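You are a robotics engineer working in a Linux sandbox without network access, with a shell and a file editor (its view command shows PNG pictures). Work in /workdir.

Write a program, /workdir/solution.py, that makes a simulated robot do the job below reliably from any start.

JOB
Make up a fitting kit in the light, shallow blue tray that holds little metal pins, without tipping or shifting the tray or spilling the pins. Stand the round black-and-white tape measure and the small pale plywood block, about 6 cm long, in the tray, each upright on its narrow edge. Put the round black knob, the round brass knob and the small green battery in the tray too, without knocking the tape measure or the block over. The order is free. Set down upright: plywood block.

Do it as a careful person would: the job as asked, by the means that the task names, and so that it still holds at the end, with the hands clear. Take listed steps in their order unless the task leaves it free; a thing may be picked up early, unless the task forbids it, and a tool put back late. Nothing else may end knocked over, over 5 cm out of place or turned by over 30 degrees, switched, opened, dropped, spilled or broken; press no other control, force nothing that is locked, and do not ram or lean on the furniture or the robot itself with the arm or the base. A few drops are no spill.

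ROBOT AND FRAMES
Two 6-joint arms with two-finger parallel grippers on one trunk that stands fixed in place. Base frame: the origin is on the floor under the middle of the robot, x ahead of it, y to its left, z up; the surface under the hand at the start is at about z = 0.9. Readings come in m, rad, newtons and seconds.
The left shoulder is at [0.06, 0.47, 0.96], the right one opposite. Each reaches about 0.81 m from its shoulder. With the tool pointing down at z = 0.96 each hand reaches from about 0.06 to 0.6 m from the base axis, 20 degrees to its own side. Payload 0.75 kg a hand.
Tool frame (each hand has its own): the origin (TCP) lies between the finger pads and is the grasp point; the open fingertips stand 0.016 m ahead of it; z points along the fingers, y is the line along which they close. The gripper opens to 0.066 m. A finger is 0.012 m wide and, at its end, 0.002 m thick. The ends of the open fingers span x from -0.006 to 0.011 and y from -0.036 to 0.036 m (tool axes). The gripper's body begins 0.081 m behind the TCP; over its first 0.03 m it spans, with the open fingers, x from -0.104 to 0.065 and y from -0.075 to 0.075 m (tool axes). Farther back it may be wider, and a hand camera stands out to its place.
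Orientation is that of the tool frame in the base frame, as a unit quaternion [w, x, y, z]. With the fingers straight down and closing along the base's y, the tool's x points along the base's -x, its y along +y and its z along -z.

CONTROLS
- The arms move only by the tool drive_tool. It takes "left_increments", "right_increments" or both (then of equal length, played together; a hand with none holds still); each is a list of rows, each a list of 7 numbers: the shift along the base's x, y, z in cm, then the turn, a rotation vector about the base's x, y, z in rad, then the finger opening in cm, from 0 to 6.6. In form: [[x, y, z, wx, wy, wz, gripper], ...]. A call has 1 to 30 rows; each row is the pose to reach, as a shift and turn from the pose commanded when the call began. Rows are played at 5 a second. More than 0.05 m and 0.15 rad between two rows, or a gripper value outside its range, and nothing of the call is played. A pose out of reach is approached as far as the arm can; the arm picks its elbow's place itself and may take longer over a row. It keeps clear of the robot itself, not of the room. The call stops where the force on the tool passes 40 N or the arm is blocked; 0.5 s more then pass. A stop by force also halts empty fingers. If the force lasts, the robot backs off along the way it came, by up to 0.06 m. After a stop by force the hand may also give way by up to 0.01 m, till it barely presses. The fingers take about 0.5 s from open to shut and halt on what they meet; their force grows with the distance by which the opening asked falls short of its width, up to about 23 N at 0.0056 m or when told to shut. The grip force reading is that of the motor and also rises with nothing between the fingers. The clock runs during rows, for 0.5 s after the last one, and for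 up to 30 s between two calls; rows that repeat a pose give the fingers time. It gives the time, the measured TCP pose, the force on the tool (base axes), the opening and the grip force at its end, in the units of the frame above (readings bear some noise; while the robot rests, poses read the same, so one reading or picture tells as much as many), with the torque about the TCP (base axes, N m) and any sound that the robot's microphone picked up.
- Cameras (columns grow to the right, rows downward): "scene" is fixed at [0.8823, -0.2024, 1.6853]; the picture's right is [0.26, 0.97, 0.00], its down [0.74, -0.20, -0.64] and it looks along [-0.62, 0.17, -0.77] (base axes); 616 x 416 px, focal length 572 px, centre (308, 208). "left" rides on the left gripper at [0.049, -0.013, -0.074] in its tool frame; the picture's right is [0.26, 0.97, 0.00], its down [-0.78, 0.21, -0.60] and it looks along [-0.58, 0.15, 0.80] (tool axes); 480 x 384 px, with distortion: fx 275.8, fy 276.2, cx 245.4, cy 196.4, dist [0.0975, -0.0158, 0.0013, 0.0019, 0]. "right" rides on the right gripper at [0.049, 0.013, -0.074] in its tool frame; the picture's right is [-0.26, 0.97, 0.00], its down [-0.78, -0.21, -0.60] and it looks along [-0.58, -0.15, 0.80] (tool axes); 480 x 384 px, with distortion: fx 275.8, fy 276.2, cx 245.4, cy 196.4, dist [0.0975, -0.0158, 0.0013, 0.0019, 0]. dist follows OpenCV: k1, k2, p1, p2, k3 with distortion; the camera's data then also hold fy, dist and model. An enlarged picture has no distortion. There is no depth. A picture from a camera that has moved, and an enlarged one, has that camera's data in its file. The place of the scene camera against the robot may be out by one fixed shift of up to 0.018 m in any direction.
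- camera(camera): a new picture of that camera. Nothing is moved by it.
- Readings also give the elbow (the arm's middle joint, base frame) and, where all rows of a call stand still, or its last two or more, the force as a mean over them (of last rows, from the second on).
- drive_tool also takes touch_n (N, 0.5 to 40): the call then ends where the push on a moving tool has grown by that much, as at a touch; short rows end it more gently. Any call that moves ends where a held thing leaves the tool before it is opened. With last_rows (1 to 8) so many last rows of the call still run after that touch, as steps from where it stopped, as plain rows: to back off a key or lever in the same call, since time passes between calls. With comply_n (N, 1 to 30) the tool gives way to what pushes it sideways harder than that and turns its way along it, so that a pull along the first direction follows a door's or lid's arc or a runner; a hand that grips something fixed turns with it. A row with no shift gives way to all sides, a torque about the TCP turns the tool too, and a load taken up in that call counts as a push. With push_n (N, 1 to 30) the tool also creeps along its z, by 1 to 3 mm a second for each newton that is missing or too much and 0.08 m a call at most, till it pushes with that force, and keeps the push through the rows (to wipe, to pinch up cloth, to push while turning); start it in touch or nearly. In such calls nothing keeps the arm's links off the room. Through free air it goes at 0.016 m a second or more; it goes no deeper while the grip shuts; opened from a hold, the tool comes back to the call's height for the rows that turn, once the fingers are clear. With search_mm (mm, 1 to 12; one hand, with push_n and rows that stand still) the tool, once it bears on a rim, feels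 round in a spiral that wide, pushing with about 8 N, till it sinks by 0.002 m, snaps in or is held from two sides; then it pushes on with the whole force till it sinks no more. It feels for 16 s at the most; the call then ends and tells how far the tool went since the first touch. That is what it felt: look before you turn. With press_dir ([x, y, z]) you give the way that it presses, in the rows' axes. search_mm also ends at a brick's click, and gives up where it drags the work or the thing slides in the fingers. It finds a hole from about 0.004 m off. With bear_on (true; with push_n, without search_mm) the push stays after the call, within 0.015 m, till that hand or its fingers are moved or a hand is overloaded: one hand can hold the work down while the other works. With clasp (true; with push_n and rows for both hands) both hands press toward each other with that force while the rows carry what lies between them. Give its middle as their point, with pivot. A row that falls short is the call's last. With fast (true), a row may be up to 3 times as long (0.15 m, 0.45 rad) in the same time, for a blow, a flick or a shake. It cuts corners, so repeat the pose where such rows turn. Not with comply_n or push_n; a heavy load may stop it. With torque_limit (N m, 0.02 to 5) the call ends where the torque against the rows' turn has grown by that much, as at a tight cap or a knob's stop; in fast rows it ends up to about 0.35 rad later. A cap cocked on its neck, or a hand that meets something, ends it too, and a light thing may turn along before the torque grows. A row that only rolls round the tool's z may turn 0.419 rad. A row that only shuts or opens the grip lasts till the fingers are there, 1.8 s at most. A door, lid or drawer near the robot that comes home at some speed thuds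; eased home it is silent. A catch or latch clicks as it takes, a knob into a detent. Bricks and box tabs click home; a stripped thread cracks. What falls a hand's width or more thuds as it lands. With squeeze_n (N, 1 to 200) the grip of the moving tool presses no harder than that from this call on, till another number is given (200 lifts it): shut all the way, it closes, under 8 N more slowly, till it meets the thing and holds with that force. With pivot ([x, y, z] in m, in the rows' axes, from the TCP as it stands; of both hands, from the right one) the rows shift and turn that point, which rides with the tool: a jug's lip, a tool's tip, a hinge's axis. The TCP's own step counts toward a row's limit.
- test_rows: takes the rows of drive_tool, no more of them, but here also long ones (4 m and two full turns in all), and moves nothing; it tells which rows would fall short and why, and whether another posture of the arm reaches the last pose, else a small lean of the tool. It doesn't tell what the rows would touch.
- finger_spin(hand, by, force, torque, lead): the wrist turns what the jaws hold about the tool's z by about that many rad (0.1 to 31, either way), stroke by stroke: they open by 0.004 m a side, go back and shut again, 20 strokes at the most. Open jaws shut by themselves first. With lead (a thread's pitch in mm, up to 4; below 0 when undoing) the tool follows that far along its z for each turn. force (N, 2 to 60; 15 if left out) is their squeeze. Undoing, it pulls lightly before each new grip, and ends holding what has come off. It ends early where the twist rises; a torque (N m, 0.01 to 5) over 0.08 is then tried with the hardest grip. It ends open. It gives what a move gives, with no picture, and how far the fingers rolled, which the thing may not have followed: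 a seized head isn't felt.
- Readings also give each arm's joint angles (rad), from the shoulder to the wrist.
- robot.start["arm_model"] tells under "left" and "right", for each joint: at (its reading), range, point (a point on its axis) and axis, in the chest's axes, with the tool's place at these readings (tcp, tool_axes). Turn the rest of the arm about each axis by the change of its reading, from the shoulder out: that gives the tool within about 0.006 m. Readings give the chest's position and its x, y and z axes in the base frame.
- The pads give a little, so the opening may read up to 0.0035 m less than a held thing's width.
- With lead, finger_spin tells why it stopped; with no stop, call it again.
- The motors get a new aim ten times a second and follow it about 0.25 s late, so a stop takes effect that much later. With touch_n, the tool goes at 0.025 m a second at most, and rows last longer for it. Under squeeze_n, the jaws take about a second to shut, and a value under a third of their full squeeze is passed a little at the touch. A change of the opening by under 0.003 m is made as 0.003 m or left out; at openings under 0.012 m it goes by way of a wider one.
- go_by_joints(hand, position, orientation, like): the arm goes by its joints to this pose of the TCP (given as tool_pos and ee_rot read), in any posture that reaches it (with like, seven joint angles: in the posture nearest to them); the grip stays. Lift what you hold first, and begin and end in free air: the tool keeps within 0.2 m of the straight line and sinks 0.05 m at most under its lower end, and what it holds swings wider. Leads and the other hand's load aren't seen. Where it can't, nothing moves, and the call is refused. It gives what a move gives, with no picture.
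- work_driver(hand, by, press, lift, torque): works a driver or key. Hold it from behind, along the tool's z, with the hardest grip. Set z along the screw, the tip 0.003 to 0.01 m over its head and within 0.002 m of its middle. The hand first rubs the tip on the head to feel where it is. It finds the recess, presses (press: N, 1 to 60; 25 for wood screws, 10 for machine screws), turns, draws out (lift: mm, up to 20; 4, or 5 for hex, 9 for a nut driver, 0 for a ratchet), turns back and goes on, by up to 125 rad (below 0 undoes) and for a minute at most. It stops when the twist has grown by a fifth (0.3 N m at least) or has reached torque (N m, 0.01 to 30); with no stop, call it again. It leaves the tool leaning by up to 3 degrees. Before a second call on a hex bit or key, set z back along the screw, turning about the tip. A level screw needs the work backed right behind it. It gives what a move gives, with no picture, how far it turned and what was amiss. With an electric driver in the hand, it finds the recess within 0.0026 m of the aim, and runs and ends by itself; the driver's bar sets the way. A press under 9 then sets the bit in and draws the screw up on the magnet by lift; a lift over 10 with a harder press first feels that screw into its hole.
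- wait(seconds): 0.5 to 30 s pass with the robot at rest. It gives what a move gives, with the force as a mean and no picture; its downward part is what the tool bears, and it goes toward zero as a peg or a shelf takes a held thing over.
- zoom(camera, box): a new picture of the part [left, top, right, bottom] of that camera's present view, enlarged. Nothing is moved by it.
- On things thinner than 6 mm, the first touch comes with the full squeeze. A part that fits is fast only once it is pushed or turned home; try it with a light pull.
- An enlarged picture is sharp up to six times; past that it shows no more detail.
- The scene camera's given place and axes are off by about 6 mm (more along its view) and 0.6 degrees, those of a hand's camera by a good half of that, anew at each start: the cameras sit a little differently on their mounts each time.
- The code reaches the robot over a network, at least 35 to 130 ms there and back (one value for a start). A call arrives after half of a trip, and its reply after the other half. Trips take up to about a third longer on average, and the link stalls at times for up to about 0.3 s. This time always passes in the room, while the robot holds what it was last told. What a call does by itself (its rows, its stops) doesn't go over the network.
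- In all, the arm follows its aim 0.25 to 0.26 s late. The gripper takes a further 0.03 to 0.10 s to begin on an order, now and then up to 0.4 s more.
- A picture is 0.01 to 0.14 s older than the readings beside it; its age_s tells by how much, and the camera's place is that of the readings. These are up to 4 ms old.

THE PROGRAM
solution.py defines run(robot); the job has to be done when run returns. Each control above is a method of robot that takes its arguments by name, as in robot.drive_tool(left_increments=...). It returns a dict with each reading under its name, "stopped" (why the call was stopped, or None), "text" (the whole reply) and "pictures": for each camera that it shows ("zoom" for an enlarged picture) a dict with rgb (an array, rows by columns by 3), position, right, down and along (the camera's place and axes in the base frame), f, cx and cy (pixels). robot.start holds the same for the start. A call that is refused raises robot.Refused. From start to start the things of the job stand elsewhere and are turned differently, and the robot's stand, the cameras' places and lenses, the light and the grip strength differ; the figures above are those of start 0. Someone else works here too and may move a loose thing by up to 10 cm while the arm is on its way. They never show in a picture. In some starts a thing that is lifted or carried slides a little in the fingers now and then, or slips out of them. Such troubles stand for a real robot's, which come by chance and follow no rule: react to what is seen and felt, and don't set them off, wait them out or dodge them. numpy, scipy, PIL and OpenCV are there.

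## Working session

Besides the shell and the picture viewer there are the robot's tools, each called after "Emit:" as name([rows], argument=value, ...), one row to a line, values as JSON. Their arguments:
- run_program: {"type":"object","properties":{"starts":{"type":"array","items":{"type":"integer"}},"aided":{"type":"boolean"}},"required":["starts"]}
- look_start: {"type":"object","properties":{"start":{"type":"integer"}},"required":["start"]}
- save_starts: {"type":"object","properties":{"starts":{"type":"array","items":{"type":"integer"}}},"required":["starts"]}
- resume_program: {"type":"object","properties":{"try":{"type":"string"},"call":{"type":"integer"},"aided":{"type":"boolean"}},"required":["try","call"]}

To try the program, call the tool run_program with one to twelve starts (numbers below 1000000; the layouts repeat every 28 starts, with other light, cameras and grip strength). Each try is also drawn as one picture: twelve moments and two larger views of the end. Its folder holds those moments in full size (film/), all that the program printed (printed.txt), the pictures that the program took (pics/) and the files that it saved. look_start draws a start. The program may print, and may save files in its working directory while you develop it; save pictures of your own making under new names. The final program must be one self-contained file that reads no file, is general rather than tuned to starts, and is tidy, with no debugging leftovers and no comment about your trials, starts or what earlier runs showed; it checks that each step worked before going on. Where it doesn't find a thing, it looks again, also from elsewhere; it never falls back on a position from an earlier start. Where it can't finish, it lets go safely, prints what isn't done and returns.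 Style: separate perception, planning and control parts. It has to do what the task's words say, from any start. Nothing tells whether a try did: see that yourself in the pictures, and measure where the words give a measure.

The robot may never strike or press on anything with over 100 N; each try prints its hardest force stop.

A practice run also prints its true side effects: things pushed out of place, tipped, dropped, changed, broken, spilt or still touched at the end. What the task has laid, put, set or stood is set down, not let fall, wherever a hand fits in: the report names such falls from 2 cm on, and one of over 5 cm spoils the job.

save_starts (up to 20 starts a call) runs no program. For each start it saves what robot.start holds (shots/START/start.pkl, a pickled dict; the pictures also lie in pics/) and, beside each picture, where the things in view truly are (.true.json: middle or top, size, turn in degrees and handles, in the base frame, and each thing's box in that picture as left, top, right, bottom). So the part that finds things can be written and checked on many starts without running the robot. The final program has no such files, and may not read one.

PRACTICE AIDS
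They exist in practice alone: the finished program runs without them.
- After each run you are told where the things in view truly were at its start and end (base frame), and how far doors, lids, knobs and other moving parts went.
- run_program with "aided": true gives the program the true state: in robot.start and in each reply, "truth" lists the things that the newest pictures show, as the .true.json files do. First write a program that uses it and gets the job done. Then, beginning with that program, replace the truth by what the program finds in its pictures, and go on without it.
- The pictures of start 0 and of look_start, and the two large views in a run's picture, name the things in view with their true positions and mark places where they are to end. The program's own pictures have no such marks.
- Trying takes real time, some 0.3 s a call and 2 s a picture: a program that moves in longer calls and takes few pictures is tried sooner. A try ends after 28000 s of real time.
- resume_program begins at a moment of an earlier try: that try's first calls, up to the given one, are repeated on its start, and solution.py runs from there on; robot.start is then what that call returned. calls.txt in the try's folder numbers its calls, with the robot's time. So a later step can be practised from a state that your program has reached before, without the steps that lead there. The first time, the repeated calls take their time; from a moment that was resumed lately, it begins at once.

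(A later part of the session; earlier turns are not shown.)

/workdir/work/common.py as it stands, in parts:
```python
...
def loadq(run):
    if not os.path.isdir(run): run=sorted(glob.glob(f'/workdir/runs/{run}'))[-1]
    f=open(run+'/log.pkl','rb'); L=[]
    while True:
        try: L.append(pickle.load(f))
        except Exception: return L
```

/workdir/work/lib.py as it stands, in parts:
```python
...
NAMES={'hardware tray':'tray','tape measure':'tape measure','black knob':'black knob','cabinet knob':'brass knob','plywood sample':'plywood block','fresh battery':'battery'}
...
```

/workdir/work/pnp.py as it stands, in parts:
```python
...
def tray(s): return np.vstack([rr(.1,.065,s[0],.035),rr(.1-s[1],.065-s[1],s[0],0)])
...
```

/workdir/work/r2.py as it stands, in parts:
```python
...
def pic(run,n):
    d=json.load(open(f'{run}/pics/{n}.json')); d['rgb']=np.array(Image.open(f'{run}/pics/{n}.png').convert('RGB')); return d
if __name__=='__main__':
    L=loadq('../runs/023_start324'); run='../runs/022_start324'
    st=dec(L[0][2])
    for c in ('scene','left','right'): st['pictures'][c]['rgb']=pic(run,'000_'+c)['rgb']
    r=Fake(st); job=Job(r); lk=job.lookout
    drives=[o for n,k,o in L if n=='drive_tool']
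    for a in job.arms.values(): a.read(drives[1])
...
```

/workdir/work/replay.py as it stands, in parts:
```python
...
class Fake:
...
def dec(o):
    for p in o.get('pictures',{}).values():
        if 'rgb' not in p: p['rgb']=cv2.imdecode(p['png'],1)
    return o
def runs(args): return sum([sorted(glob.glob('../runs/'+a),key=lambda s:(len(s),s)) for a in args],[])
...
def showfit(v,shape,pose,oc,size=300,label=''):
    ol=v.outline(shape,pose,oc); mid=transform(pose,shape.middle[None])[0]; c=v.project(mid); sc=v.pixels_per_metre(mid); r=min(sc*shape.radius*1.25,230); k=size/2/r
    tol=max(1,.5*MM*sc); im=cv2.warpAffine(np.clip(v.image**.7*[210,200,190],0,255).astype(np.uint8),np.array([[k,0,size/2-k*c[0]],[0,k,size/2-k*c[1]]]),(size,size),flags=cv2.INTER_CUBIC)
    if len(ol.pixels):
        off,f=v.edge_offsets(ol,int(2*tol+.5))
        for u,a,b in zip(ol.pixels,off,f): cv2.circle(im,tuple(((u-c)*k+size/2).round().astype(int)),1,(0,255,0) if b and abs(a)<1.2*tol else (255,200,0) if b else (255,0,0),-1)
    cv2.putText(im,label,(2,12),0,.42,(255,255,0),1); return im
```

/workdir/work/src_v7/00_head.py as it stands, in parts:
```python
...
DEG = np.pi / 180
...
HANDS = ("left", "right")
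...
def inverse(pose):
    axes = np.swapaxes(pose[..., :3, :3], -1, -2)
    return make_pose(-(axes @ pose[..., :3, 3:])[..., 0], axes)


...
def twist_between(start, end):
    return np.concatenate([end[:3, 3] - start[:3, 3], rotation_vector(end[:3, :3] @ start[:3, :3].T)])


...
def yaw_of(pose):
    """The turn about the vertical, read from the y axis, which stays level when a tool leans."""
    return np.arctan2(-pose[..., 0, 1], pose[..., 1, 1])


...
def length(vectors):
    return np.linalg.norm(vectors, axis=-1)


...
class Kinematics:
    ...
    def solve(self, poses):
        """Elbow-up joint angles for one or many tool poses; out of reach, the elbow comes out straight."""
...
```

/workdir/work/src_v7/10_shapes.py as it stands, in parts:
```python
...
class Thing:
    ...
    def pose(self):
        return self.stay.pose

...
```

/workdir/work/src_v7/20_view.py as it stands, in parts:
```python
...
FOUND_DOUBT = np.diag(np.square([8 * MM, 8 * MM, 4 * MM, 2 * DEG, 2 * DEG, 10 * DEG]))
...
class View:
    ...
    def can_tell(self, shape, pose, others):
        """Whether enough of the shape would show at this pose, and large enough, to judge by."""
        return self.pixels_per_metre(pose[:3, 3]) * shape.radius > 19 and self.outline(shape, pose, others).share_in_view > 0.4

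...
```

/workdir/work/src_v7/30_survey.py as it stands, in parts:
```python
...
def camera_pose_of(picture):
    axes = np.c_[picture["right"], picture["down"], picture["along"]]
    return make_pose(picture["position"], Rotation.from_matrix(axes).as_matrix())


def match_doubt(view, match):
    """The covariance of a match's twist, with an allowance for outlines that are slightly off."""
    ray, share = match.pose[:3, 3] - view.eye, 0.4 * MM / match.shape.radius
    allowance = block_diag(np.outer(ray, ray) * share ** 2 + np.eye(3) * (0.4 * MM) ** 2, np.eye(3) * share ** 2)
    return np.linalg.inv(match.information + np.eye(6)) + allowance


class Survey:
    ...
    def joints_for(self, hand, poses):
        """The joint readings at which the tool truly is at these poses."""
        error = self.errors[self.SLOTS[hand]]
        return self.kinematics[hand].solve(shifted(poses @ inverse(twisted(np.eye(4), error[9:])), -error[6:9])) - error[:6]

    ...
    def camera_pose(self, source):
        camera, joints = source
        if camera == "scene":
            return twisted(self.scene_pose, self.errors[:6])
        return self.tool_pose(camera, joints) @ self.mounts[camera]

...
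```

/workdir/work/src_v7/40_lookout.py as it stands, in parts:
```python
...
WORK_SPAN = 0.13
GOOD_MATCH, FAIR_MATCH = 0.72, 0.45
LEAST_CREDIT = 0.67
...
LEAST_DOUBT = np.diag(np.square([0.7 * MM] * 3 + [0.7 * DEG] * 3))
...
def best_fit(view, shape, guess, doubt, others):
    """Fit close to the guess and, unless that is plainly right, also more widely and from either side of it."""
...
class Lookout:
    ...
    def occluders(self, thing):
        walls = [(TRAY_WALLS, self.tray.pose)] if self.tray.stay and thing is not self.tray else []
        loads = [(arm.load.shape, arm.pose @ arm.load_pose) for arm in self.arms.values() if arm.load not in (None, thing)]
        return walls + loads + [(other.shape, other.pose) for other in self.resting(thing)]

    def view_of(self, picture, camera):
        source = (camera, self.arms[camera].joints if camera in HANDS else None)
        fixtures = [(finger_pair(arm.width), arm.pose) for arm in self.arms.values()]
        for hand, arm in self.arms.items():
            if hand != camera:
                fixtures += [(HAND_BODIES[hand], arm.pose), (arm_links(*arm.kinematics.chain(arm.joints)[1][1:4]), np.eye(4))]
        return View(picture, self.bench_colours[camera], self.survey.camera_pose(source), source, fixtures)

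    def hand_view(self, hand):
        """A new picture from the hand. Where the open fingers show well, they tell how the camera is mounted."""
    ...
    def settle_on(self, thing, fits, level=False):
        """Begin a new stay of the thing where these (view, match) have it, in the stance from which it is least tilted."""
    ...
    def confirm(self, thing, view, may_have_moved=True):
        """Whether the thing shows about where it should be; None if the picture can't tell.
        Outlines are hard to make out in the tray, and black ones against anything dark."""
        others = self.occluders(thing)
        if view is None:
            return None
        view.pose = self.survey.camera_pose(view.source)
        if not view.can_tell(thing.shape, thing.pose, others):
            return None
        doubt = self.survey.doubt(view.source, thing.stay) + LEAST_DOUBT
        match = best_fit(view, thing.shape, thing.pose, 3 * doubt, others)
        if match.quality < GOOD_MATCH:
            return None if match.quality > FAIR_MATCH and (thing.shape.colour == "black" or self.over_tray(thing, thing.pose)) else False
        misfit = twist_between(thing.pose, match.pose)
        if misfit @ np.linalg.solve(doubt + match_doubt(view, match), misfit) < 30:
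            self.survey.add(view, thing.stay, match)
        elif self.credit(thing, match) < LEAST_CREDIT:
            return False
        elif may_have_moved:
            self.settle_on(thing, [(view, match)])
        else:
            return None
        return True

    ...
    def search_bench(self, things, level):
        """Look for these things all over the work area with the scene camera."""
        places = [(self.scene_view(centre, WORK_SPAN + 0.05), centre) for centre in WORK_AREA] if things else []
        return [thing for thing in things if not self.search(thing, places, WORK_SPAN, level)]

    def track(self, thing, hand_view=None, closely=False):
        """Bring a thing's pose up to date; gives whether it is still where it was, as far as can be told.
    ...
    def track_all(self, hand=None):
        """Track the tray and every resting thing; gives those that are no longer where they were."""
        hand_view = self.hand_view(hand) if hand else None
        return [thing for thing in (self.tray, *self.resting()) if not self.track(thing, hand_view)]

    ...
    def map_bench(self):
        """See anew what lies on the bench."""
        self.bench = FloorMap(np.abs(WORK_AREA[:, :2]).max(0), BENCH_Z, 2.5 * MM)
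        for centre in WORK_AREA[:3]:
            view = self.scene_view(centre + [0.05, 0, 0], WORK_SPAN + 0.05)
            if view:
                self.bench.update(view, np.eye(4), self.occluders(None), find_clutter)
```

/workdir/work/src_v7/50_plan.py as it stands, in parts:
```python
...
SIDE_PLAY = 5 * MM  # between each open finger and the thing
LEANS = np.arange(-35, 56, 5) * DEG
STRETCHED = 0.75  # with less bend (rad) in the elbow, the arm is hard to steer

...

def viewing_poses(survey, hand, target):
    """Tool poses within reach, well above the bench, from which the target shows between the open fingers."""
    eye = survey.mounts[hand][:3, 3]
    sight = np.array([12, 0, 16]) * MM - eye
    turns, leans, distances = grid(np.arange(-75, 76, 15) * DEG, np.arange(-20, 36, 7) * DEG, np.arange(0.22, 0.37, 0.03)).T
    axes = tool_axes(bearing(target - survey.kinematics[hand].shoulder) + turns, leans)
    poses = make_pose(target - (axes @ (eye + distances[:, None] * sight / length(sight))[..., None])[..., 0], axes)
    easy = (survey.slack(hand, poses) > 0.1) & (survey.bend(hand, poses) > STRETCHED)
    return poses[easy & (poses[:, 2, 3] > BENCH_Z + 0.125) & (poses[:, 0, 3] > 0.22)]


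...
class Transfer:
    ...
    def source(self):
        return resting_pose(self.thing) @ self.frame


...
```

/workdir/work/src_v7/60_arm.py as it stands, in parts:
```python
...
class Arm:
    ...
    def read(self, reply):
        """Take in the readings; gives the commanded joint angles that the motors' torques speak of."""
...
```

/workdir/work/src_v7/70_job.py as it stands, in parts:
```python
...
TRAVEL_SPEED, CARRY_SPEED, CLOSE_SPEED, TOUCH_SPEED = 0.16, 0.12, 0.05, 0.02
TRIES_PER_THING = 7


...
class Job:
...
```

View /workdir/work/a.png

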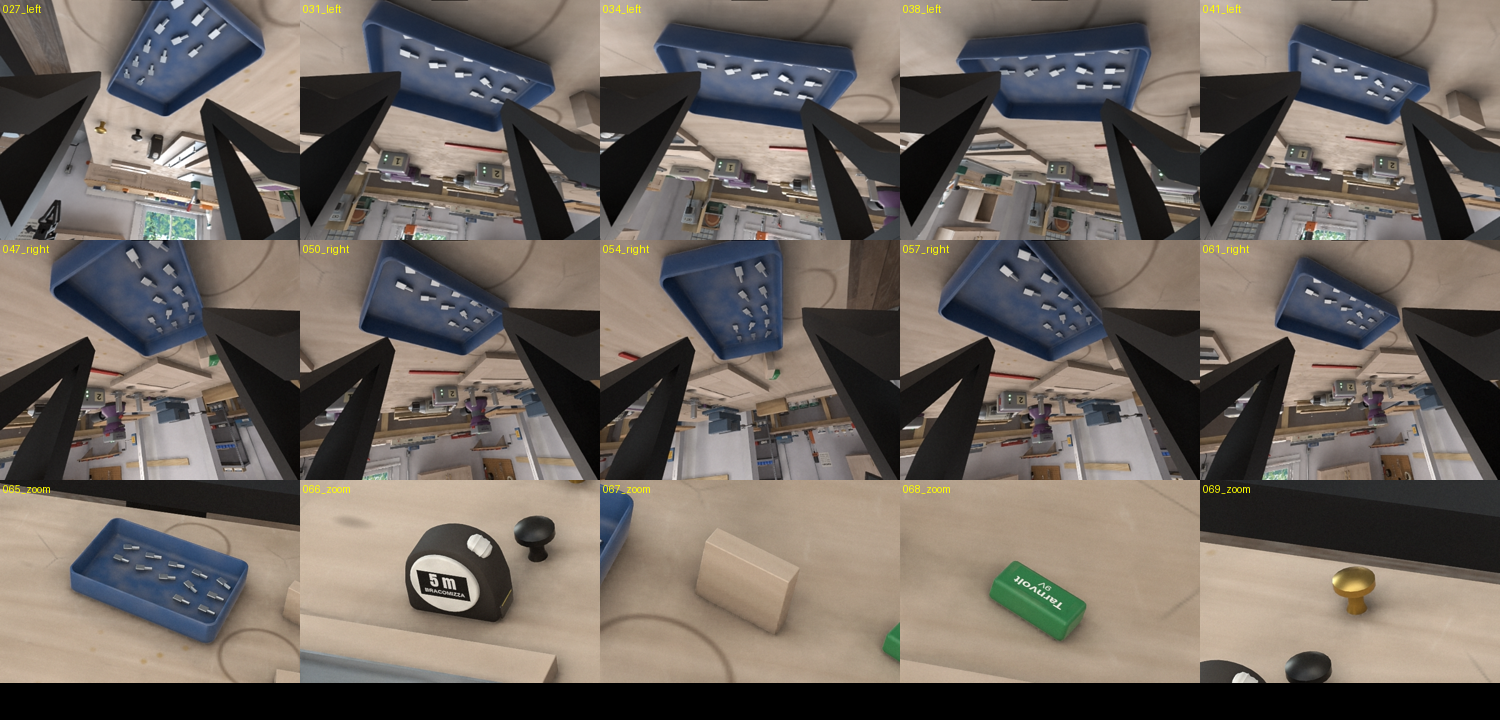

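```bash
cd /workdir/work && sed -n 62,64p ../runs/023_start324/calls.txt; cat > r3.py <<'E'
from r2 import *
L=loadq('../runs/023_start324'); run='../runs/022_start324'
st=dec(L[0][2])
for c in ('scene','left','right'): st['pictures'][c]['rgb']=pic(run,'000_'+c)['rgb']
names=sorted(os.path.basename(p)[:-4] for p in glob.glob(run+'/pics/*.png'))[3:]
class R:
    start=st
    def zoom(s,**k):
        n=names.pop(0); assert 'zoom' in n,n; return {'pictures':{'zoom':pic(run,n)}}
    def camera(s,camera):
        n=names.pop(0); assert camera in n,n; p=pic(run,n); a=job.arms[camera]
        a.joints=a.kinematics.solve(camera_pose_of(p)@inverse(M0[camera])); return {'pictures':{camera:p}}
job=Job(R()); lk=job.lookout; sv=job.survey; M0=dict(sv.mounts)
drives=[o for n,k,o in L if n=='drive_tool']
for a in job.arms.values(): a.read(drives[1])
lk.search_bench([lk.tray,*lk.things],True)
for h in HANDS:
    vs=[]
    for _ in range(5): vs.append(lk.hand_view(h)); lk.track(lk.tray,vs[-1])
    for v in vs: lk.confirm(lk.tray,v,may_have_moved=False)
    job.arms[h].read(drives[1])
B=[t for t in lk.things if 'block' in t.name][0]
def show(): print('block',B.stances.index(B.shape),B.pose[:3,3]*1000,round(yaw_of(B.pose)/DEG),'tray',lk.tray.pose[:3,3]*1000)
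lk.track_all(); lk.map_bench(); show()
if __name__=='__main__':
    cf=Lookout.confirm
    def g(s,t,v,**k):
        o=cf(s,t,v,**k)
        if t is B and v: print('confirm',v.source[0],o)
        return o
    Lookout.confirm=g
    lk.track_all('left'); show()
    v=lk.hand_view('left'); a=job.arms['left']
    G=inverse(B.pose)@a.pose; print('tool in block frame',G[:3,3]*1000,'y',G[:3,1]*100,'z',G[:3,2]*100)
    doubt=sv.doubt(v.source,B.stay)+LEAST_DOUBT; print(np.sqrt(np.diag(doubt))*1000)
    oc=lk.occluders(B); m=best_fit(v,B.shape,B.pose,3*doubt,oc); print('fit',twist_between(B.pose,m.pose)*1000,(inverse(B.pose)@m.pose)[:3,3]*1000,m.support,m.least_support,m.colour_share,m.share_in_view,m.quality)
    Image.fromarray(np.hstack([showfit(v,B.shape,B.pose,oc,500,'est'),showfit(v,B.shape,m.pose,oc,500,'fit')])).save('a.png')
    print(lk.track(B,v,closely=True)); show()
E
python r3.py
```

```text
62 71.1 s zoom
63 103.6 s drive_tool
64 105.0 s drive_tool
block 0 [554.3 236.4 900. ] 63 tray [529.2  45.3 900. ]
confirm scene True
confirm left None
block 0 [554.6 236.4 900. ] 63 tray [529.6  45.3 900. ]
tool in block frame [-0.2 40.1 83.1] y [100.  -0.   0.] z [ -0.  -64.9 -76.1]
[ 2.5  2.4  1.7 14.6 14.2 15.3]
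fit [ -8.3  -5.    8.2  19.9 -47.  -11.4] [-8.2  5.2  8.2] 0.8610892678474895 0.785495889426639 1.0 0.9079754601226994 0.8610892678474895
confirm scene True
confirm left None
False
block 0 [547.9 236.9 899.2] -117 tray [524.4  45.5 900.1]
```

View /workdir/work/a.png

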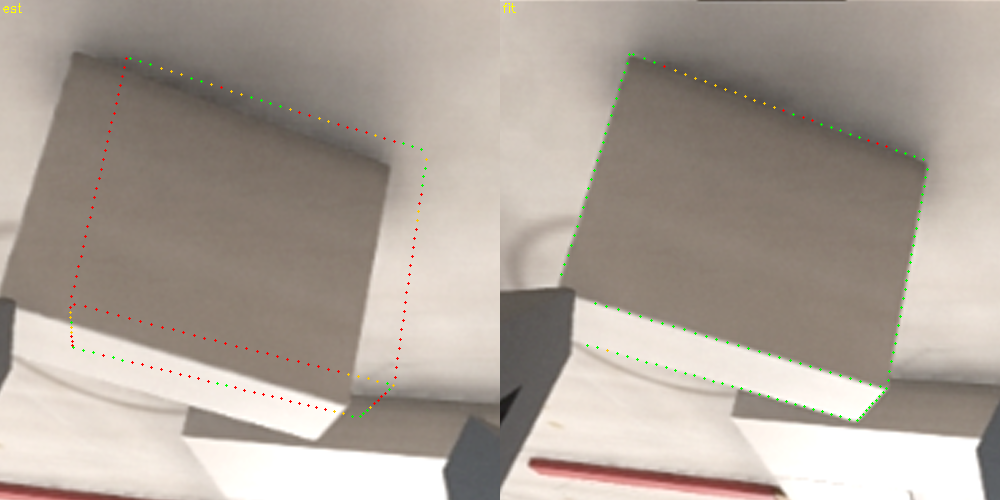

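```bash
cd /workdir/work && cat > r4.py <<'E'
from r3 import *
def res():
    for s in sv.sightings:
        if s.source[0]!='scene':
            mf=twist_between(s.stay.pose,sv.camera_pose(s.source)@s.in_camera); print(s.source[0],sv.stays.index(s.stay),mf*1000,'chi %.1f'%(mf@s.weight@mf),s.source[1]/DEG)
    print('scene',sv.errors[:6]*1000,'\nleft',sv.errors[6:21]*1000,'\nright',sv.errors[21:]*1000)
res()
for h in HANDS: print('mount',h,twist_between(M0[h],sv.mounts[h])*1000,lk.finger_support[h])
k=[k for n,k,o in L if n=='note' and k['tag']=='track']
for q in (k[0],k[-1]):
    print('repeat scene',q['errors'][:6]*1000,'\nleft',q['errors'][6:21]*1000,'\nright',q['errors'][21:]*1000)
    for h in HANDS: print('mount',h,twist_between(M0[h],q['mounts'][h])*1000)
print(len(sv.stays))
E
python r4.py; ls ../runs/*/log.pkl | wc -l; ls ../runs/*/log.pkl | cut -d/ -f3 | cut -d_ -f1 | uniq -c | tr '\n' ' '; nproc
```

```text
block 0 [554.3 236.4 900. ] 63 tray [529.2  45.3 900. ]
left 0 [ 0.2 -0.3 -0.4  1.3  2.8 -0.6] chi 0.6 [-29.9  27.9  55.  -18.5  85.3  57.8]
right 0 [-0.1 -0.   0.1 -0.1  2.2 -1.7] chi 0.5 [ 43.4  26.9  61.7  10.2  64.1 -21.3]
right 0 [ 0.2 -0.2 -0.3  0.5 -4.3  1.9] chi 1.6 [ 58.8  28.3  55.1 -13.9  72.7  25.2]
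right 0 [ 0.   0.3 -0.3  1.9 -0.8  0.3] chi 0.6 [ 38.2  27.7  56.3  17.9  76.1 -43.6]
right 0 [-0.2 -0.1  0.2 -0.1  3.  -0.5] chi 0.6 [51.4 27.3 60.5 -2.7 65.2  1.3]
right 0 [ 0.4  0.4 -0.2 -1.4  1.5 -0.1] chi 1.0 [ 62.3  20.3  60.6 -15.2  75.8  27.8]
scene [16.  -7.  -1.3 11.3  0.5  0.5] 
left [  7.3 -11.3  -6.6 -46.4 -30.2  17.9  -5.8   5.4   0.1  -0.2  -0.2  -0.1  -1.   -0.7   0. ] 
right [-11.4  -1.5  -1.1  19.3 -39.3  35.1  -1.4  -1.5  -1.8   0.7  -0.4  -0.6   2.6   3.7   0. ]
mount left [ 4.1 -1.2 -7.9 -0.5  0.2 -0.1] 1.0
mount right [-3.3  4.3 -1.4  1.3  0.4 -1.5] 1.0
repeat scene [10.2 -3.1 -1.3 11.   0.6  4. ] 
left [ 25.7  -4.4  -1.2 -90.6 -10.9  36.9   1.2   4.1  -1.2   0.5   0.3  -1.   -1.3   2.3   0. ] 
right [ -3.2  -1.3  -3.4  15.6 -37.5  40.9  -4.2  -3.5  -1.8   0.6  -0.2  -0.6   3.1   3.9   0. ]
mount left [ 4.1 -1.2 -7.9 -0.5  0.2 -0.1]
mount right [-3.4  4.2 -1.4  1.1  0.3 -1.5]
repeat scene [ 9.5 -3.8  0.3 12.2 -1.4  4.2] 
left [ 26.6  -4.2  -1.7 -90.7 -12.2  39.3   1.2   4.4   0.7   1.1   0.    1.2  -1.8   3.3   0. ] 
right [ -3.9  -1.8  -3.9  15.4 -37.8  39.9  -4.2  -3.5  -2.3   0.6  -0.3  -0.4   3.3   3.5   0. ]
mount left [ 4.1 -1.2 -7.9 -0.5  0.2 -0.1]
mount right [-3.4  4.2 -1.4  1.1  0.3 -1.5]
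6
99
      1 003       1 004       8 005       1 006      12 007      12 009      12 011       3 013      12 014       9 016      11 017      10 019       6 020       1 023 2
```

```bash
cd /workdir/work && cat > r5.py <<'E'
import r2
from r2 import *
ims=[]
cf=Lookout.confirm
def g(s,t,v,**k):
    if t is s.tray and v and v.source[0]=='left':
        v.pose=s.survey.camera_pose(v.source); oc=s.occluders(t)
        doubt=s.survey.doubt(v.source,t.stay)+LEAST_DOUBT
        m=best_fit(v,t.shape,t.pose,3*doubt,oc); mf=twist_between(t.pose,m.pose)
        print('can',v.can_tell(t.shape,t.pose,oc),'sd',np.sqrt(np.diag(doubt))*1000,'mf',mf*1000,'sup %.2f least %.2f col %.2f share %.2f q %.2f chi %.1f'%(m.support,m.least_support,m.colour_share,m.share_in_view,m.quality,mf@np.linalg.solve(doubt+match_doubt(v,m),mf)))
        if len(ims)<3: ims.append(np.vstack([showfit(v,t.shape,t.pose,oc,420,'est')[:260],showfit(v,t.shape,m.pose,oc,420,'fit')[:260]]))
    o=cf(s,t,v,**k)
    if t is s.tray and v and v.source[0]=='left': print('  ->',o)
    return o
Lookout.confirm=g
import r3
Image.fromarray(np.hstack(ims)).save('a.png')
E
sed -i 's/\[:260\]/[90:350]/g' r5.py; python r5.py
```

```text
can True sd [12.1 12.4  8.  40.4 37.2 49.5] mf [ 17.2   6.2 -20.8  68.   27.8   4.5] sup 0.91 least 0.82 col 0.87 share 0.86 q 0.91 chi 13.6
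  -> True
can True sd [ 2.7  2.7  2.5 16.3 15.1 15.5] mf [ -5.5  -5.4  15.8  -6.8 -56.1  -4.5] sup 1.00 least 1.00 col 0.80 share 0.71 q 1.00 chi 46.9
  -> None
can True sd [ 2.5  2.3  2.3 15.6 14.3 14.7] mf [ -6.1  -5.1  14.4  -3.1 -53.7  -5.3] sup 1.00 least 1.00 col 0.86 share 0.72 q 1.00 chi 47.0
  -> None
can True sd [ 2.   1.8  2.  14.6 13.8 13.7] mf [ -5.7  -2.8  12.1   0.2 -53.1  -4.5] sup 0.99 least 0.96 col 0.81 share 0.76 q 0.99 chi 44.1
  -> None
can True sd [ 2.8  3.1  2.9 16.6 15.2 15.5] mf [ -3.8  -5.9  18.6 -10.2 -54.8  -0.9] sup 1.00 least 1.00 col 0.80 share 0.78 q 1.00 chi 46.6
  -> None
can True sd [ 0.8  1.   1.2 13.  13.1 12.8] mf [ 0.2 -0.4 -0.5 -1.  -0.7 -0.1] sup 0.91 least 0.82 col 0.87 share 0.79 q 0.91 chi 0.1
  -> True
can True sd [ 2.7  2.8  2.5 16.3 15.1 15.4] mf [ -5.1  -5.1  16.1  -5.  -54.5  -2.8] sup 1.00 least 1.00 col 0.79 share 0.71 q 1.00 chi 48.2
  -> None
can True sd [ 2.5  2.3  2.2 15.6 14.3 14.6] mf [ -5.7  -4.7  14.6  -0.5 -52.6  -3.1] sup 1.00 least 1.00 col 0.86 share 0.72 q 1.00 chi 48.4
  -> None
can True sd [ 2.   1.8  1.9 14.6 13.8 13.7] mf [ -5.3  -2.7  11.9   2.7 -50.   -3.5] sup 0.98 least 0.92 col 0.80 share 0.76 q 0.98 chi 42.6
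  -> None
can True sd [ 2.8  3.2  2.9 16.6 15.2 15.5] mf [ -3.2  -5.2  18.8  -8.3 -53.4   1.2] sup 1.00 least 1.00 col 0.80 share 0.79 q 1.00 chi 47.3
  -> None
block 0 [554.3 236.4 900. ] 63 tray [529.2  45.3 900. ]
```

View /workdir/work/a.png

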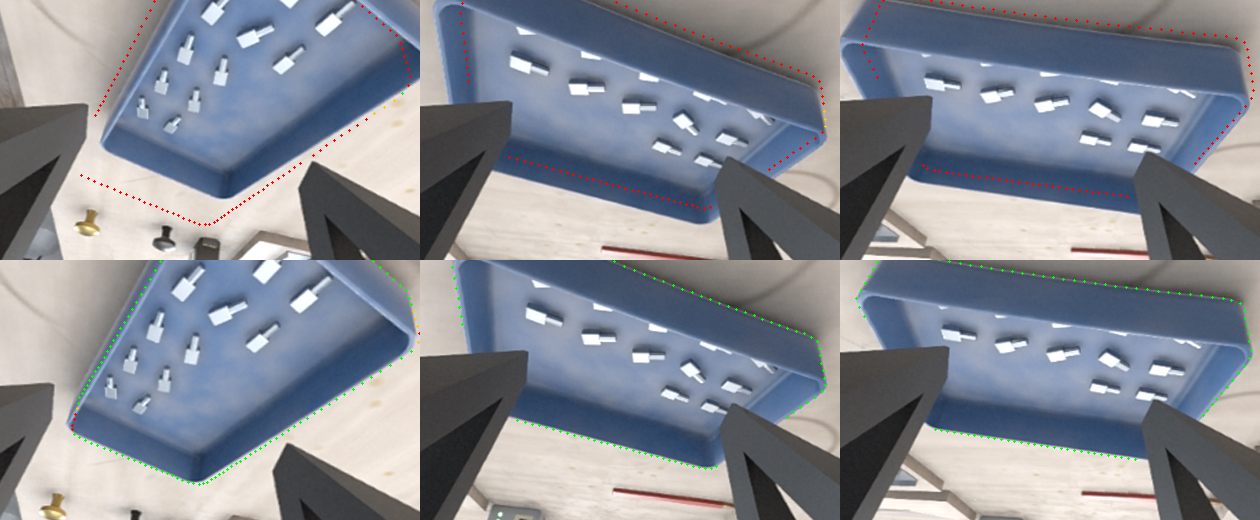

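```bash
cd /workdir/work && cat > r6.py <<'E'
from replay import *
from collections import Counter
C=Counter()
for run in runs(['011*','014*','016*','017*','019*','020*']):
    if not os.path.exists(run+'/log.pkl'): continue
    N=[k for n,k,o in loadq(run) if n=='note']
    first=next((i for i,k in enumerate(N) if k['tag']=='track'),0)
    cal={h:''.join({True:'+',False:'x',None:'?'}[k['ok']] for k in N[:first] if k['tag']=='confirm' and k['cam']==h and k['name']=='tray') for h in HANDS}
    odd=[]
    for i,k in enumerate(N):
        if k['tag']=='transfer':
            j=next((j for j in range(i+1,len(N)) if N[j]['tag'] in('track','transfer')),None)
            if j is None or N[j]['tag']!='track' or N[j]['moved'] or not N[j]['hand']: continue
            c=[q for q in N[j+1:j+6] if q['tag'] in('confirm','search')]
            if len(c)<2: continue
            C[k['name'],c[1]['ok']]+=1
            if not c[1]['ok']: odd.append((k['name'],[q['ok'] for q in c]))
    if odd or any(set(c)-{'+'} for c in cal.values()): print(run[8:],cal,odd)
print(C)
E
python r6.py
```

```text
011_start33 {'left': '++++++++++', 'right': '++++++++++'} [('plywood block', [True, False])]
011_start47 {'left': '++++++++++', 'right': '++++++++++'} [('brass knob', [False, False])]
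011_start50 {'left': '++++++++++', 'right': '++++++++++'} [('black knob', [True, False])]
014_start122 {'left': '++++++++++', 'right': '++++++++++'} [('black knob', [False, False, False])]
014_start209 {'left': '++++++++++', 'right': '++++++++++'} [('black knob', [False, False, False])]
014_start210 {'left': '++++++++++', 'right': '++++++++++'} [('black knob', [None, False, False])]
014_start212 {'left': '+????+????', 'right': '++++++++++'} []
014_start215 {'left': '++++++++++', 'right': '++++++++++'} [('black knob', [True, None, True])]
014_start216 {'left': '++++++++++', 'right': '++++++++++'} [('brass knob', [None, False, False])]
016_start219 {'left': '++++++++++', 'right': '++++++++'} [('black knob', [True, None, True]), ('black knob', [True, None, True]), ('black knob', [True, None, True])]
016_start224 {'left': '++++++++++', 'right': '++++++++++'} [('black knob', [True, None, True])]
016_start233 {'left': '++++++++++', 'right': '++++++++++'} [('black knob', [True, None, True])]
017_start222 {'left': '++++++++++', 'right': '++++++++++'} [('brass knob', [False, False, False])]
017_start229 {'left': '++++++++++', 'right': '++++++++++'} [('brass knob', [None, False, False])]
017_start232 {'left': '++++++++++', 'right': '++++++++++'} [('brass knob', [False, False, False])]
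019_start294 {'left': '+??+++++++', 'right': '++++++++++'} [('plywood block', [True, False, False])]
019_start304 {'left': '++++++++++', 'right': '++++++++++'} [('plywood block', [True, None, True])]
020_start294 {'left': '+??+++++++', 'right': '++++++++++'} []
Counter({('plywood block', True): 95, ('brass knob', True): 55, ('tape measure', True): 54, ('battery', True): 47, ('black knob', True): 42, ('black knob', None): 6, ('brass knob', False): 5, ('black knob', False): 4, ('plywood block', False): 2, ('plywood block', None): 1})
```

```bash
cd /workdir && python - <<'E'
p='src/40_lookout.py'; s=open(p).read()
s=s.replace("GOOD_MATCH, FAIR_MATCH = 0.72, 0.45","PLAIN_MATCH, GOOD_MATCH, FAIR_MATCH = 0.9, 0.72, 0.45")
s=s.replace('''        Outlines are hard to make out in the tray, and black ones against anything dark."""
''','''        Outlines are hard to make out in the tray, and black ones against anything dark.
        A plain sighting of the unmoved tray counts even where it contradicts earlier ones."""
''')
s=s.replace('''        if misfit @ np.linalg.solve(doubt + match_doubt(view, match), misfit) < 30:
''','''        overrules = thing is self.tray and not may_have_moved and match.least_support > PLAIN_MATCH
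        if overrules or misfit @ np.linalg.solve(doubt + match_doubt(view, match), misfit) < 30:
''')
open(p,'w').write(s)
E
cd work && python r5.py && python r4.py | head -14 && python r3.py
```

```text
can True sd [12.1 12.4  8.  40.4 37.2 49.5] mf [ 17.2   6.2 -20.8  68.   27.8   4.5] sup 0.91 least 0.82 col 0.87 share 0.86 q 0.91 chi 13.6
  -> True
can True sd [ 2.7  2.7  2.5 16.3 15.1 15.5] mf [ -5.5  -5.4  15.8  -6.8 -56.1  -4.5] sup 1.00 least 1.00 col 0.80 share 0.71 q 1.00 chi 46.9
  -> True
can True sd [ 1.1  0.9  1.1 12.8 12.9 12.8] mf [-0.3 -0.3 -0.5  2.7 -0.9  1.6] sup 1.00 least 1.00 col 0.86 share 0.72 q 1.00 chi 0.5
  -> True
can True sd [ 1.   1.   1.  12.6 12.8 12.7] mf [ 0.2 -0.  -0.3 -1.1 -0.7 -1.4] sup 0.98 least 0.92 col 0.81 share 0.76 q 0.98 chi 0.1
  -> True
can True sd [ 0.9  0.9  0.9 12.5 12.5 12.5] mf [-0.1  0.1  0.5  0.9  0.3  2. ] sup 1.00 least 1.00 col 0.80 share 0.78 q 1.00 chi 0.2
  -> True
can True sd [ 1.2  1.3  1.2 13.  13.1 12.8] mf [-1.1 -0.3 -0.7  1.7  1.2  4.1] sup 0.96 least 0.93 col 0.92 share 0.80 q 0.96 chi 1.4
  -> True
can True sd [ 0.8  0.7  0.8 12.4 12.4 12.4] mf [-0.1 -0.   0.1 -0.2 -0.6 -0.8] sup 0.96 least 0.89 col 0.78 share 0.79 q 0.96 chi 0.0
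  -> True
can True sd [ 0.8  0.7  0.8 12.4 12.4 12.3] mf [ 0.  -0.1 -0.1  1.  -0.3  0.3] sup 1.00 least 1.00 col 0.86 share 0.72 q 1.00 chi 0.0
  -> True
can True sd [ 0.8  0.8  0.8 12.3 12.4 12.3] mf [ 0.5  0.1 -0.1 -1.8 -0.8 -2.3] sup 0.98 least 0.92 col 0.82 share 0.75 q 0.98 chi 0.3
  -> True
can True sd [ 0.8  0.8  0.8 12.4 12.4 12.4] mf [-0.2  0.   0.2  1.   1.   0.8] sup 1.00 least 1.00 col 0.80 share 0.79 q 1.00 chi 0.1
  -> True
block 0 [547.1 237.2 900. ] 63 tray [522.9  46.1 900. ]
block 0 [547.1 237.2 900. ] 63 tray [522.9  46.1 900. ]
left 0 [-0.1 -0.4 -0.5 -0.4  0.6  2.4] chi 0.9 [-29.9  27.9  55.  -18.5  85.3  57.8]
left 0 [-0.1  0.   0.1 -0.1 -0.1 -0.8] chi 0.1 [-56.7  27.3  63.5  23.8  71.6 -49. ]
left 0 [-0.  -0.1 -0.1  1.  -0.2  0.2] chi 0.2 [-51.7  19.7  76.   15.8  61.  -29.2]
left 0 [ 0.5  0.  -0.1 -1.9 -1.  -2.3] chi 1.3 [-45.2  16.4  80.7   4.2  56.9  -4.3]
left 0 [-0.2  0.   0.3  1.   1.5  0.7] chi 0.4 [-61.3  21.3  65.7  24.8  76.8 -52.2]
right 0 [-0.1  0.   0.   0.1  2.7 -1.3] chi 0.5 [ 43.4  26.9  61.7  10.2  64.1 -21.3]
right 0 [ 0.2 -0.2 -0.3  0.5 -4.3  1.9] chi 1.5 [ 58.8  28.3  55.1 -13.9  72.7  25.2]
right 0 [ 0.   0.3 -0.3  1.8 -0.4  0.4] chi 0.5 [ 38.2  27.7  56.3  17.9  76.1 -43.6]
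right 0 [-0.1 -0.1  0.2 -0.   3.2 -0.4] chi 0.6 [51.4 27.3 60.5 -2.7 65.2  1.3]
right 0 [ 0.5  0.3 -0.2 -1.3  1.6 -0.1] chi 0.9 [ 62.3  20.3  60.6 -15.2  75.8  27.8]
scene [ 9.8 -3.  -1.6 11.3  1.1  5.2] 
left [ 23.5  -3.4  -2.1 -92.  -12.   34.5   1.6   4.7  -1.    0.5   0.2  -0.8  -0.6   2.    0. ] 
right [ -5.2  -2.   -0.4  19.3 -39.1  36.6  -4.1  -3.4  -1.9   0.6  -0.2  -0.9   2.9   3.7   0. ]
block 0 [547.1 237.2 900. ] 63 tray [522.9  46.1 900. ]
confirm scene True
confirm left True
block 0 [548.4 236.9 900. ] 63 tray [524.2  45.9 900.1]
tool in block frame [10.1 32.1 74.6] y [99.9  1.7 -3.3] z [ -1.5 -62.5 -78. ]
[ 0.9  0.8  0.9 12.8 12.8 13.5]
fit [ 0.6 -0.2 -1.1  4.2 -5.3  5.2] [ 0.1 -0.7 -1.1] 0.8472709380723894 0.7642145451452909 1.0 0.9079754601226994 0.8472709380723894
confirm scene True
confirm left True
True
block 0 [548.3 236.9 899.9] 63 tray [524.1  45.9 900.1]
```

```bash
cd /workdir/work && cat > r7.py <<'E'
from replay import *
for run in runs(sys.argv[1:]):
    if not os.path.exists(run+'/log.pkl'): continue
    L=loadq(run)
    if len(L)<150: continue
    r=Fake(dec(L[0][2])); job=Job(r); lk=job.lookout; sv=job.survey; V={h:[] for h in HANDS}; res={h:'' for h in HANDS}
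    cf=Lookout.confirm
    def g(t,v,**k):
        o=cf(lk,t,v,**k)
        if v and v.source[0] in HANDS: res[v.source[0]]+={True:'+',False:'x',None:'?'}[o]
        return o
    lk.confirm=g; lastzoom=None; hv=None
    def second(h):
        for v in V[h]: lk.confirm(lk.tray,v,may_have_moved=False)
        V[h]=[]
    for n,k,o in L:
        if n=='drive_tool':
            for a in job.arms.values(): a.read(o)
        if n=='zoom':
            lastzoom=o
            if hv: r.queue=[dec(o)]; lk.track(lk.tray,hv); hv=None
        if n=='note' and k['tag']=='search' and k['name']=='tray' and k['ok'] and not lk.tray.stay:
            v=lk.view_of(dec(lastzoom)['pictures']['zoom'],'scene'); lk.settle_on(lk.tray,[(v,best_fit(v,lk.tray.shape,k['est'][1],FOUND_DOUBT,[]))],True)
        if n=='camera' and lk.tray.stay:
            if k['camera']=='right': second('left')
            if len(V[k['camera']])==5 or (k['camera']=='left' and V['right']): break
            r.queue=[dec(o)]; hv=lk.hand_view(k['camera']); V[k['camera']].append(hv)
        if n=='note' and k['tag']=='track': break
    second('right')
    chi=[(lambda m:m@s.weight@m)(twist_between(s.stay.pose,sv.camera_pose(s.source)@s.in_camera)) for s in sv.sightings]
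    end=[k for n,k,o in L if n=='note' and k['tag']=='track'][-1]['errors']
    print(run[8:],res['left'],res['right'],'chi max %.1f'%max(chi),'vs end of run: joint offsets differ by %.0f mrad'%(np.abs(end-sv.errors)[np.r_[6:12,21:27]].max()*1000),flush=True)
E
(python r7.py '014*' '016*' > o1.txt 2>&1 &) ; python r7.py '017*' '019*' > o2.txt 2>&1; sleep 20; cat o1.txt o2.txt | sed 's/vs end of run: joint offsets differ by//'
```

```text
Traceback (most recent call last):
  File "/workdir/work/r7.py", line 23, in <module>
    v=lk.view_of(dec(lastzoom)['pictures']['zoom'],'scene'); lk.settle_on(lk.tray,[(v,best_fit(v,lk.tray.shape,k['est'][1],FOUND_DOUBT,[]))],True)
                                                                                      ~~~~~~~~^^^^^^^^^^^^^^^^^^^^^^^^^^^^^^^^^^^^^^^^^^^^
  File "/workdir/src/40_lookout.py", line 34, in best_fit
    units = np.repeat([1, shape.radius], 3)
                          ^^^^^^^^^^^^
AttributeError: 'NoneType' object has no attribute 'radius'
Traceback (most recent call last):
  File "/workdir/work/r7.py", line 23, in <module>
    v=lk.view_of(dec(lastzoom)['pictures']['zoom'],'scene'); lk.settle_on(lk.tray,[(v,best_fit(v,lk.tray.shape,k['est'][1],FOUND_DOUBT,[]))],True)
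                                                                                      ~~~~~~~~^^^^^^^^^^^^^^^^^^^^^^^^^^^^^^^^^^^^^^^^^^^^
  File "/workdir/src/40_lookout.py", line 34, in best_fit
    units = np.repeat([1, shape.radius], 3)
                          ^^^^^^^^^^^^
AttributeError: 'NoneType' object has no attribute 'radius'
```

```bash
cd /workdir/work && sed -i "s/best_fit(v,lk.tray.shape,k/best_fit(v,lk.tray.stances[0],k/" r7.py; python r7.py '014*' '016*' > o1.txt 2>&1 & cd /workdir/work; python r7.py '017*' '019*' > o2.txt 2>&1; wait; cat o1.txt o2.txt | sed 's/vs end of run: joint offsets differ by//'
```

```text
014_start122 ++++++++++ ++++++++++ chi max 4.6  7 mrad
014_start123 ++++++++++ ++++++++++ chi max 3.7  6 mrad
014_start144 +++++  chi max 13.5  94 mrad
014_start209 ++++++++++ ++++++++++ chi max 5.6  6 mrad
014_start210 ++++++++++ ++++++++++ chi max 3.8  14 mrad
014_start211 ++++++++++ ++++++++++ chi max 2.6  7 mrad
014_start212 ++++++++++ ++++++++++ chi max 5.6  19 mrad
014_start213 ++++++++++ ++++++++++ chi max 3.7  8 mrad
014_start214 ++++++++++ ++++++++++ chi max 3.5  10 mrad
014_start215 ++++++++++ ++++++++++ chi max 4.6  17 mrad
014_start216 ++++++++++ ++++++++++ chi max 3.0  14 mrad
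014_start217 ++++++++++ ++++++++++ chi max 5.6  6 mrad
016_start218 ++++++++++ ++++++++++ chi max 5.0  11 mrad
016_start219 ++++++++++ ++++++++ chi max 2.9  7 mrad
016_start224 ++++++++++ ++++++++++ chi max 4.0  8 mrad
016_start225 ++++++++++ ++++++++++ chi max 4.2  9 mrad
016_start229 ++++++++++ ++++++++++ chi max 2.8  13 mrad
016_start230 ++++++++++ ++++++++++ chi max 3.2  8 mrad
016_start232 ++++++++++ ++++++++++ chi max 4.7  8 mrad
016_start233 ++++++++++ ++++++++++ chi max 3.9  14 mrad
016_start236 ++++++++++ ++++++++++ chi max 3.1  10 mrad
017_start220 ++++++++++ ++++++++++ chi max 5.3  7 mrad
017_start221 ++++++++++ ++++++++++ chi max 6.2  6 mrad
017_start222 ++++++++++ ++++++++++ chi max 3.3  9 mrad
017_start223 ++++++++++ ++++++++++ chi max 2.6  12 mrad
017_start224 ++++++++++ ++++++++++ chi max 6.3  9 mrad
017_start225 ++++++++++ ++++++++++ chi max 2.6  10 mrad
017_start229 ++++++++++ ++++++++++ chi max 7.6  4 mrad
017_start230 ++++++++++ ++++++++++ chi max 6.9  3 mrad
017_start232 ++++++++++ ++++++++++ chi max 6.4  11 mrad
017_start233 ++++++++++ ++++++++++ chi max 5.3  5 mrad
017_start236 ++++++++++ ++++++++++ chi max 2.6  5 mrad
019_start293 ++++++++++ ++++++++++ chi max 10.1  4 mrad
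019_start294 ++++++++++ ++++++++++ chi max 2.9  11 mrad
019_start296 ++++++++++ ++++++++++ chi max 7.4  7 mrad
019_start297 ++++++++++ ++++++++++ chi max 2.5  4 mrad
019_start298 ++++++++++ ++++++++++ chi max 3.6  3 mrad
019_start299 ++++++++++ ++++++++++ chi max 8.5  10 mrad
019_start300 ++++++++++ ++++++++++ chi max 5.6  8 mrad
019_start302 ++++++++++ ++++++++++ chi max 8.6  11 mrad
019_start303 ++++++++++ ++++++ chi max 5.2  8 mrad
019_start304 ++++++++++ ++++++++++ chi max 6.1  5 mrad
```

```bash
cd /workdir/runs && for r in 018* 021* 022*; do python - $r <<'E'
import sys,glob,os
r=sys.argv[1]; N=[os.path.basename(p)[4:-4] for p in sorted(glob.glob(r+'/pics/*.png'))][3:]
s=''.join(n[0] for n in N); import re
m=re.match(r'z+((?:[lr]z{1,3})*?[lr])z{5}',s); c=m.group(1) if m else ''
print(r[9:],'L%d R%d'%(c.count('l'),c.count('r')),end='; ')
E
done; echo; grep -o "hardware tray middle \[[^]]*\]" -r 014_start144/*.txt | head -2; cd ../work; python - <<'E'
from replay import *
L=loadq('../runs/014_start144')
print([(t['name'],t['centre']) for t in L[0][2]['truth'] if t['name'] in NAMES and 'centre' in t])
print(' '.join(k['camera'][0] if n=='camera' else n[0] if n!='note' else '' for n,k,o in L[:160]).replace(' ',''))
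E
```

```text
293 L5 R5; 294 L5 R5; 295 L5 R5; 296 L5 R5; 297 L5 R5; 298 L5 R5; 299 L5 R5; 300 L5 R5; 301 L5 R5; 302 L5 R5; 303 L5 R3; 304 L5 R5; 305 L5 R5; 306 L5 R5; 307 L5 R5; 308 L5 R5; 309 L5 R5; 310 L5 R5; 311 L5 R5; 312 L5 R0; 313 L5 R5; 314 L5 R5; 315 L5 R5; 316 L5 R5; 317 L5 R5; 318 L5 R5; 319 L5 R5; 320 L5 R5; 321 L5 R5; 322 L5 R5; 323 L5 R5; 324 L5 R5; 325 L5 R5; 326 L5 R5; 327 L5 R5; 328 L5 R5; 
[('tape measure', [0.405, -0.233, 0.933]), ('plywood sample', [0.436, 0.289, 0.925]), ('fresh battery', [0.383, 0.422, 0.908]), ('hardware tray', [0.562, 0.093, 0.917]), ('black knob', [0.402, -0.158, 0.916]), ('cabinet knob', [0.525, -0.084, 0.916])]
sddzzzzzzzzzzzzzzzzdlzdlzdlzdlzdlzddzzzzzzzzzdlzzzzzzdlzddddddzldddzllzzzzzd
```

```bash
cd /workdir && ls runs/021_start312/pics/*.png | xargs -n1 basename | cut -c5 | tr -d '\nz'; echo; python - <<'E'
p='src/50_plan.py'; s=open(p).read()
s=s.replace("def viewing_poses(survey, hand, target):","def viewing_poses(survey, hand, target, farthest=VIEWING_RANGE):")
s=s.replace("np.arange(0.22, 0.37, 0.03)).T","np.arange(0.22, farthest, 0.03)).T")
s=s.replace("LEANS = np.arange(-35, 56, 5) * DEG\n","VIEWING_RANGE = 0.36  # of a hand's camera, for small things\nLEANS = np.arange(-35, 56, 5) * DEG\n")
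open(p,'w').write(s)
p='src/70_job.py'; s=open(p).read()
s=s.replace('''        for _ in range(5):
            poses = viewing_poses(self.survey, arm.hand, tray.middle)
''','''        farthest = VIEWING_RANGE + max(length(tray.middle - arm.kinematics.shoulder) - EASY_REACH, 0)
        for _ in range(5):
            poses = viewing_poses(self.survey, arm.hand, tray.middle, farthest)
''')
s=s.replace("TRIES_PER_THING = 7\n","EASY_REACH = 0.65  # what is farther from the shoulder has to be viewed from farther off\nTRIES_PER_THING = 7\n")
open(p,'w').write(s)
import numpy as np; print(np.arange(0.22,0.37,0.03))
E
cd work; python - <<'E'
from replay import *
L=loadq('../runs/014_start144'); job=Job(Fake(dec(L[0][2]))); sv=job.survey
for x,y in ((.45,0),(.52,.05),(.54,.08),(.562,.093),(.58,.12),(.6,.15),(.62,.2),(.35,.15),(.3,-.15),(.35,-.15)):
    t=np.array([x,y,.917]); d=length(t-sv.kinematics['right'].shoulder); f=VIEWING_RANGE+max(d-EASY_REACH,0)
    P=viewing_poses(sv,'right',t,f); E=(P@sv.mounts['right'])[:,:3,3]
    print(x,y,'%.2f'%d,len(viewing_poses(sv,'right',t)),len(P),len(P) and (length(E-t).min().round(2),np.ptp(E,axis=0)*1000,np.ptp(sv.joints_for('right',P),axis=0)/DEG))
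E
```

```text
lrslllllllllllrrrrrrllllllllllllrrrrrrllllllrrrrrrllllll
[0.22 0.25 0.28 0.31 0.34]
0.45 0 0.61 62 62 (np.float64(0.22), array([248.9, 283.4, 113.1]), array([ 48.4,  35.9,  41.6,  53.8,  40. , 136.6]))
0.52 0.05 0.70 15 27 (np.float64(0.25), array([209. , 214.2, 128.4]), array([36.2, 27.6, 25.1, 37.3, 27.5, 81.5]))
0.54 0.08 0.73 7 19 (np.float64(0.28), array([206. , 206.6,  92.3]), array([37.4, 24.2, 18.4, 37.2, 19.8, 79. ]))
0.562 0.093 0.76 2 10 (np.float64(0.34), array([124.3, 124.7,  73.8]), array([14.9, 18.3, 12.4, 14.5,  8.4, 29.2]))
0.58 0.12 0.79 0 5 (np.float64(0.43), array([87.1, 99.1, 36.9]), array([15.4,  8.1,  4.3, 14.6,  5.7, 28.5]))
0.6 0.15 0.82 0 0 0
0.62 0.2 0.87 0 0 0
0.35 0.15 0.69 19 24 (np.float64(0.25), array([170.3, 162.9, 107.2]), array([28.9, 25.1, 26.2, 35. , 25.1, 77.2]))
0.3 -0.15 0.40 263 263 (np.float64(0.22), array([267.6, 354.5, 178.5]), array([ 64.6,  61.7,  74.2,  48.9,  59.3, 207.2]))
0.35 -0.15 0.43 292 292 (np.float64(0.22), array([308.8, 400.7, 169.2]), array([ 71.7,  66.4,  70.6,  58.7,  64. , 213. ]))
```

```bash
cd /workdir && sed -i 's/^EASY_REACH = 0.65 /EASY_REACH = 0.62 /' src/70_job.py && ./build.sh && grep -n "EASY_REACH\|VIEWING_RANGE\|PLAIN_MATCH" src/*.py
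```

```text
2025 solution.py
src/40_lookout.py:9:PLAIN_MATCH, GOOD_MATCH, FAIR_MATCH = 0.9, 0.72, 0.45
src/40_lookout.py:206:        overrules = thing is self.tray and not may_have_moved and match.least_support > PLAIN_MATCH
src/50_plan.py:17:VIEWING_RANGE = 0.36  # of a hand's camera, for small things
src/50_plan.py:146:def viewing_poses(survey, hand, target, farthest=VIEWING_RANGE):
src/70_job.py:8:EASY_REACH = 0.62  # what is farther from the shoulder has to be viewed from farther off
src/70_job.py:52:        farthest = VIEWING_RANGE + max(length(tray.middle - arm.kinematics.shoulder) - EASY_REACH, 0)
```

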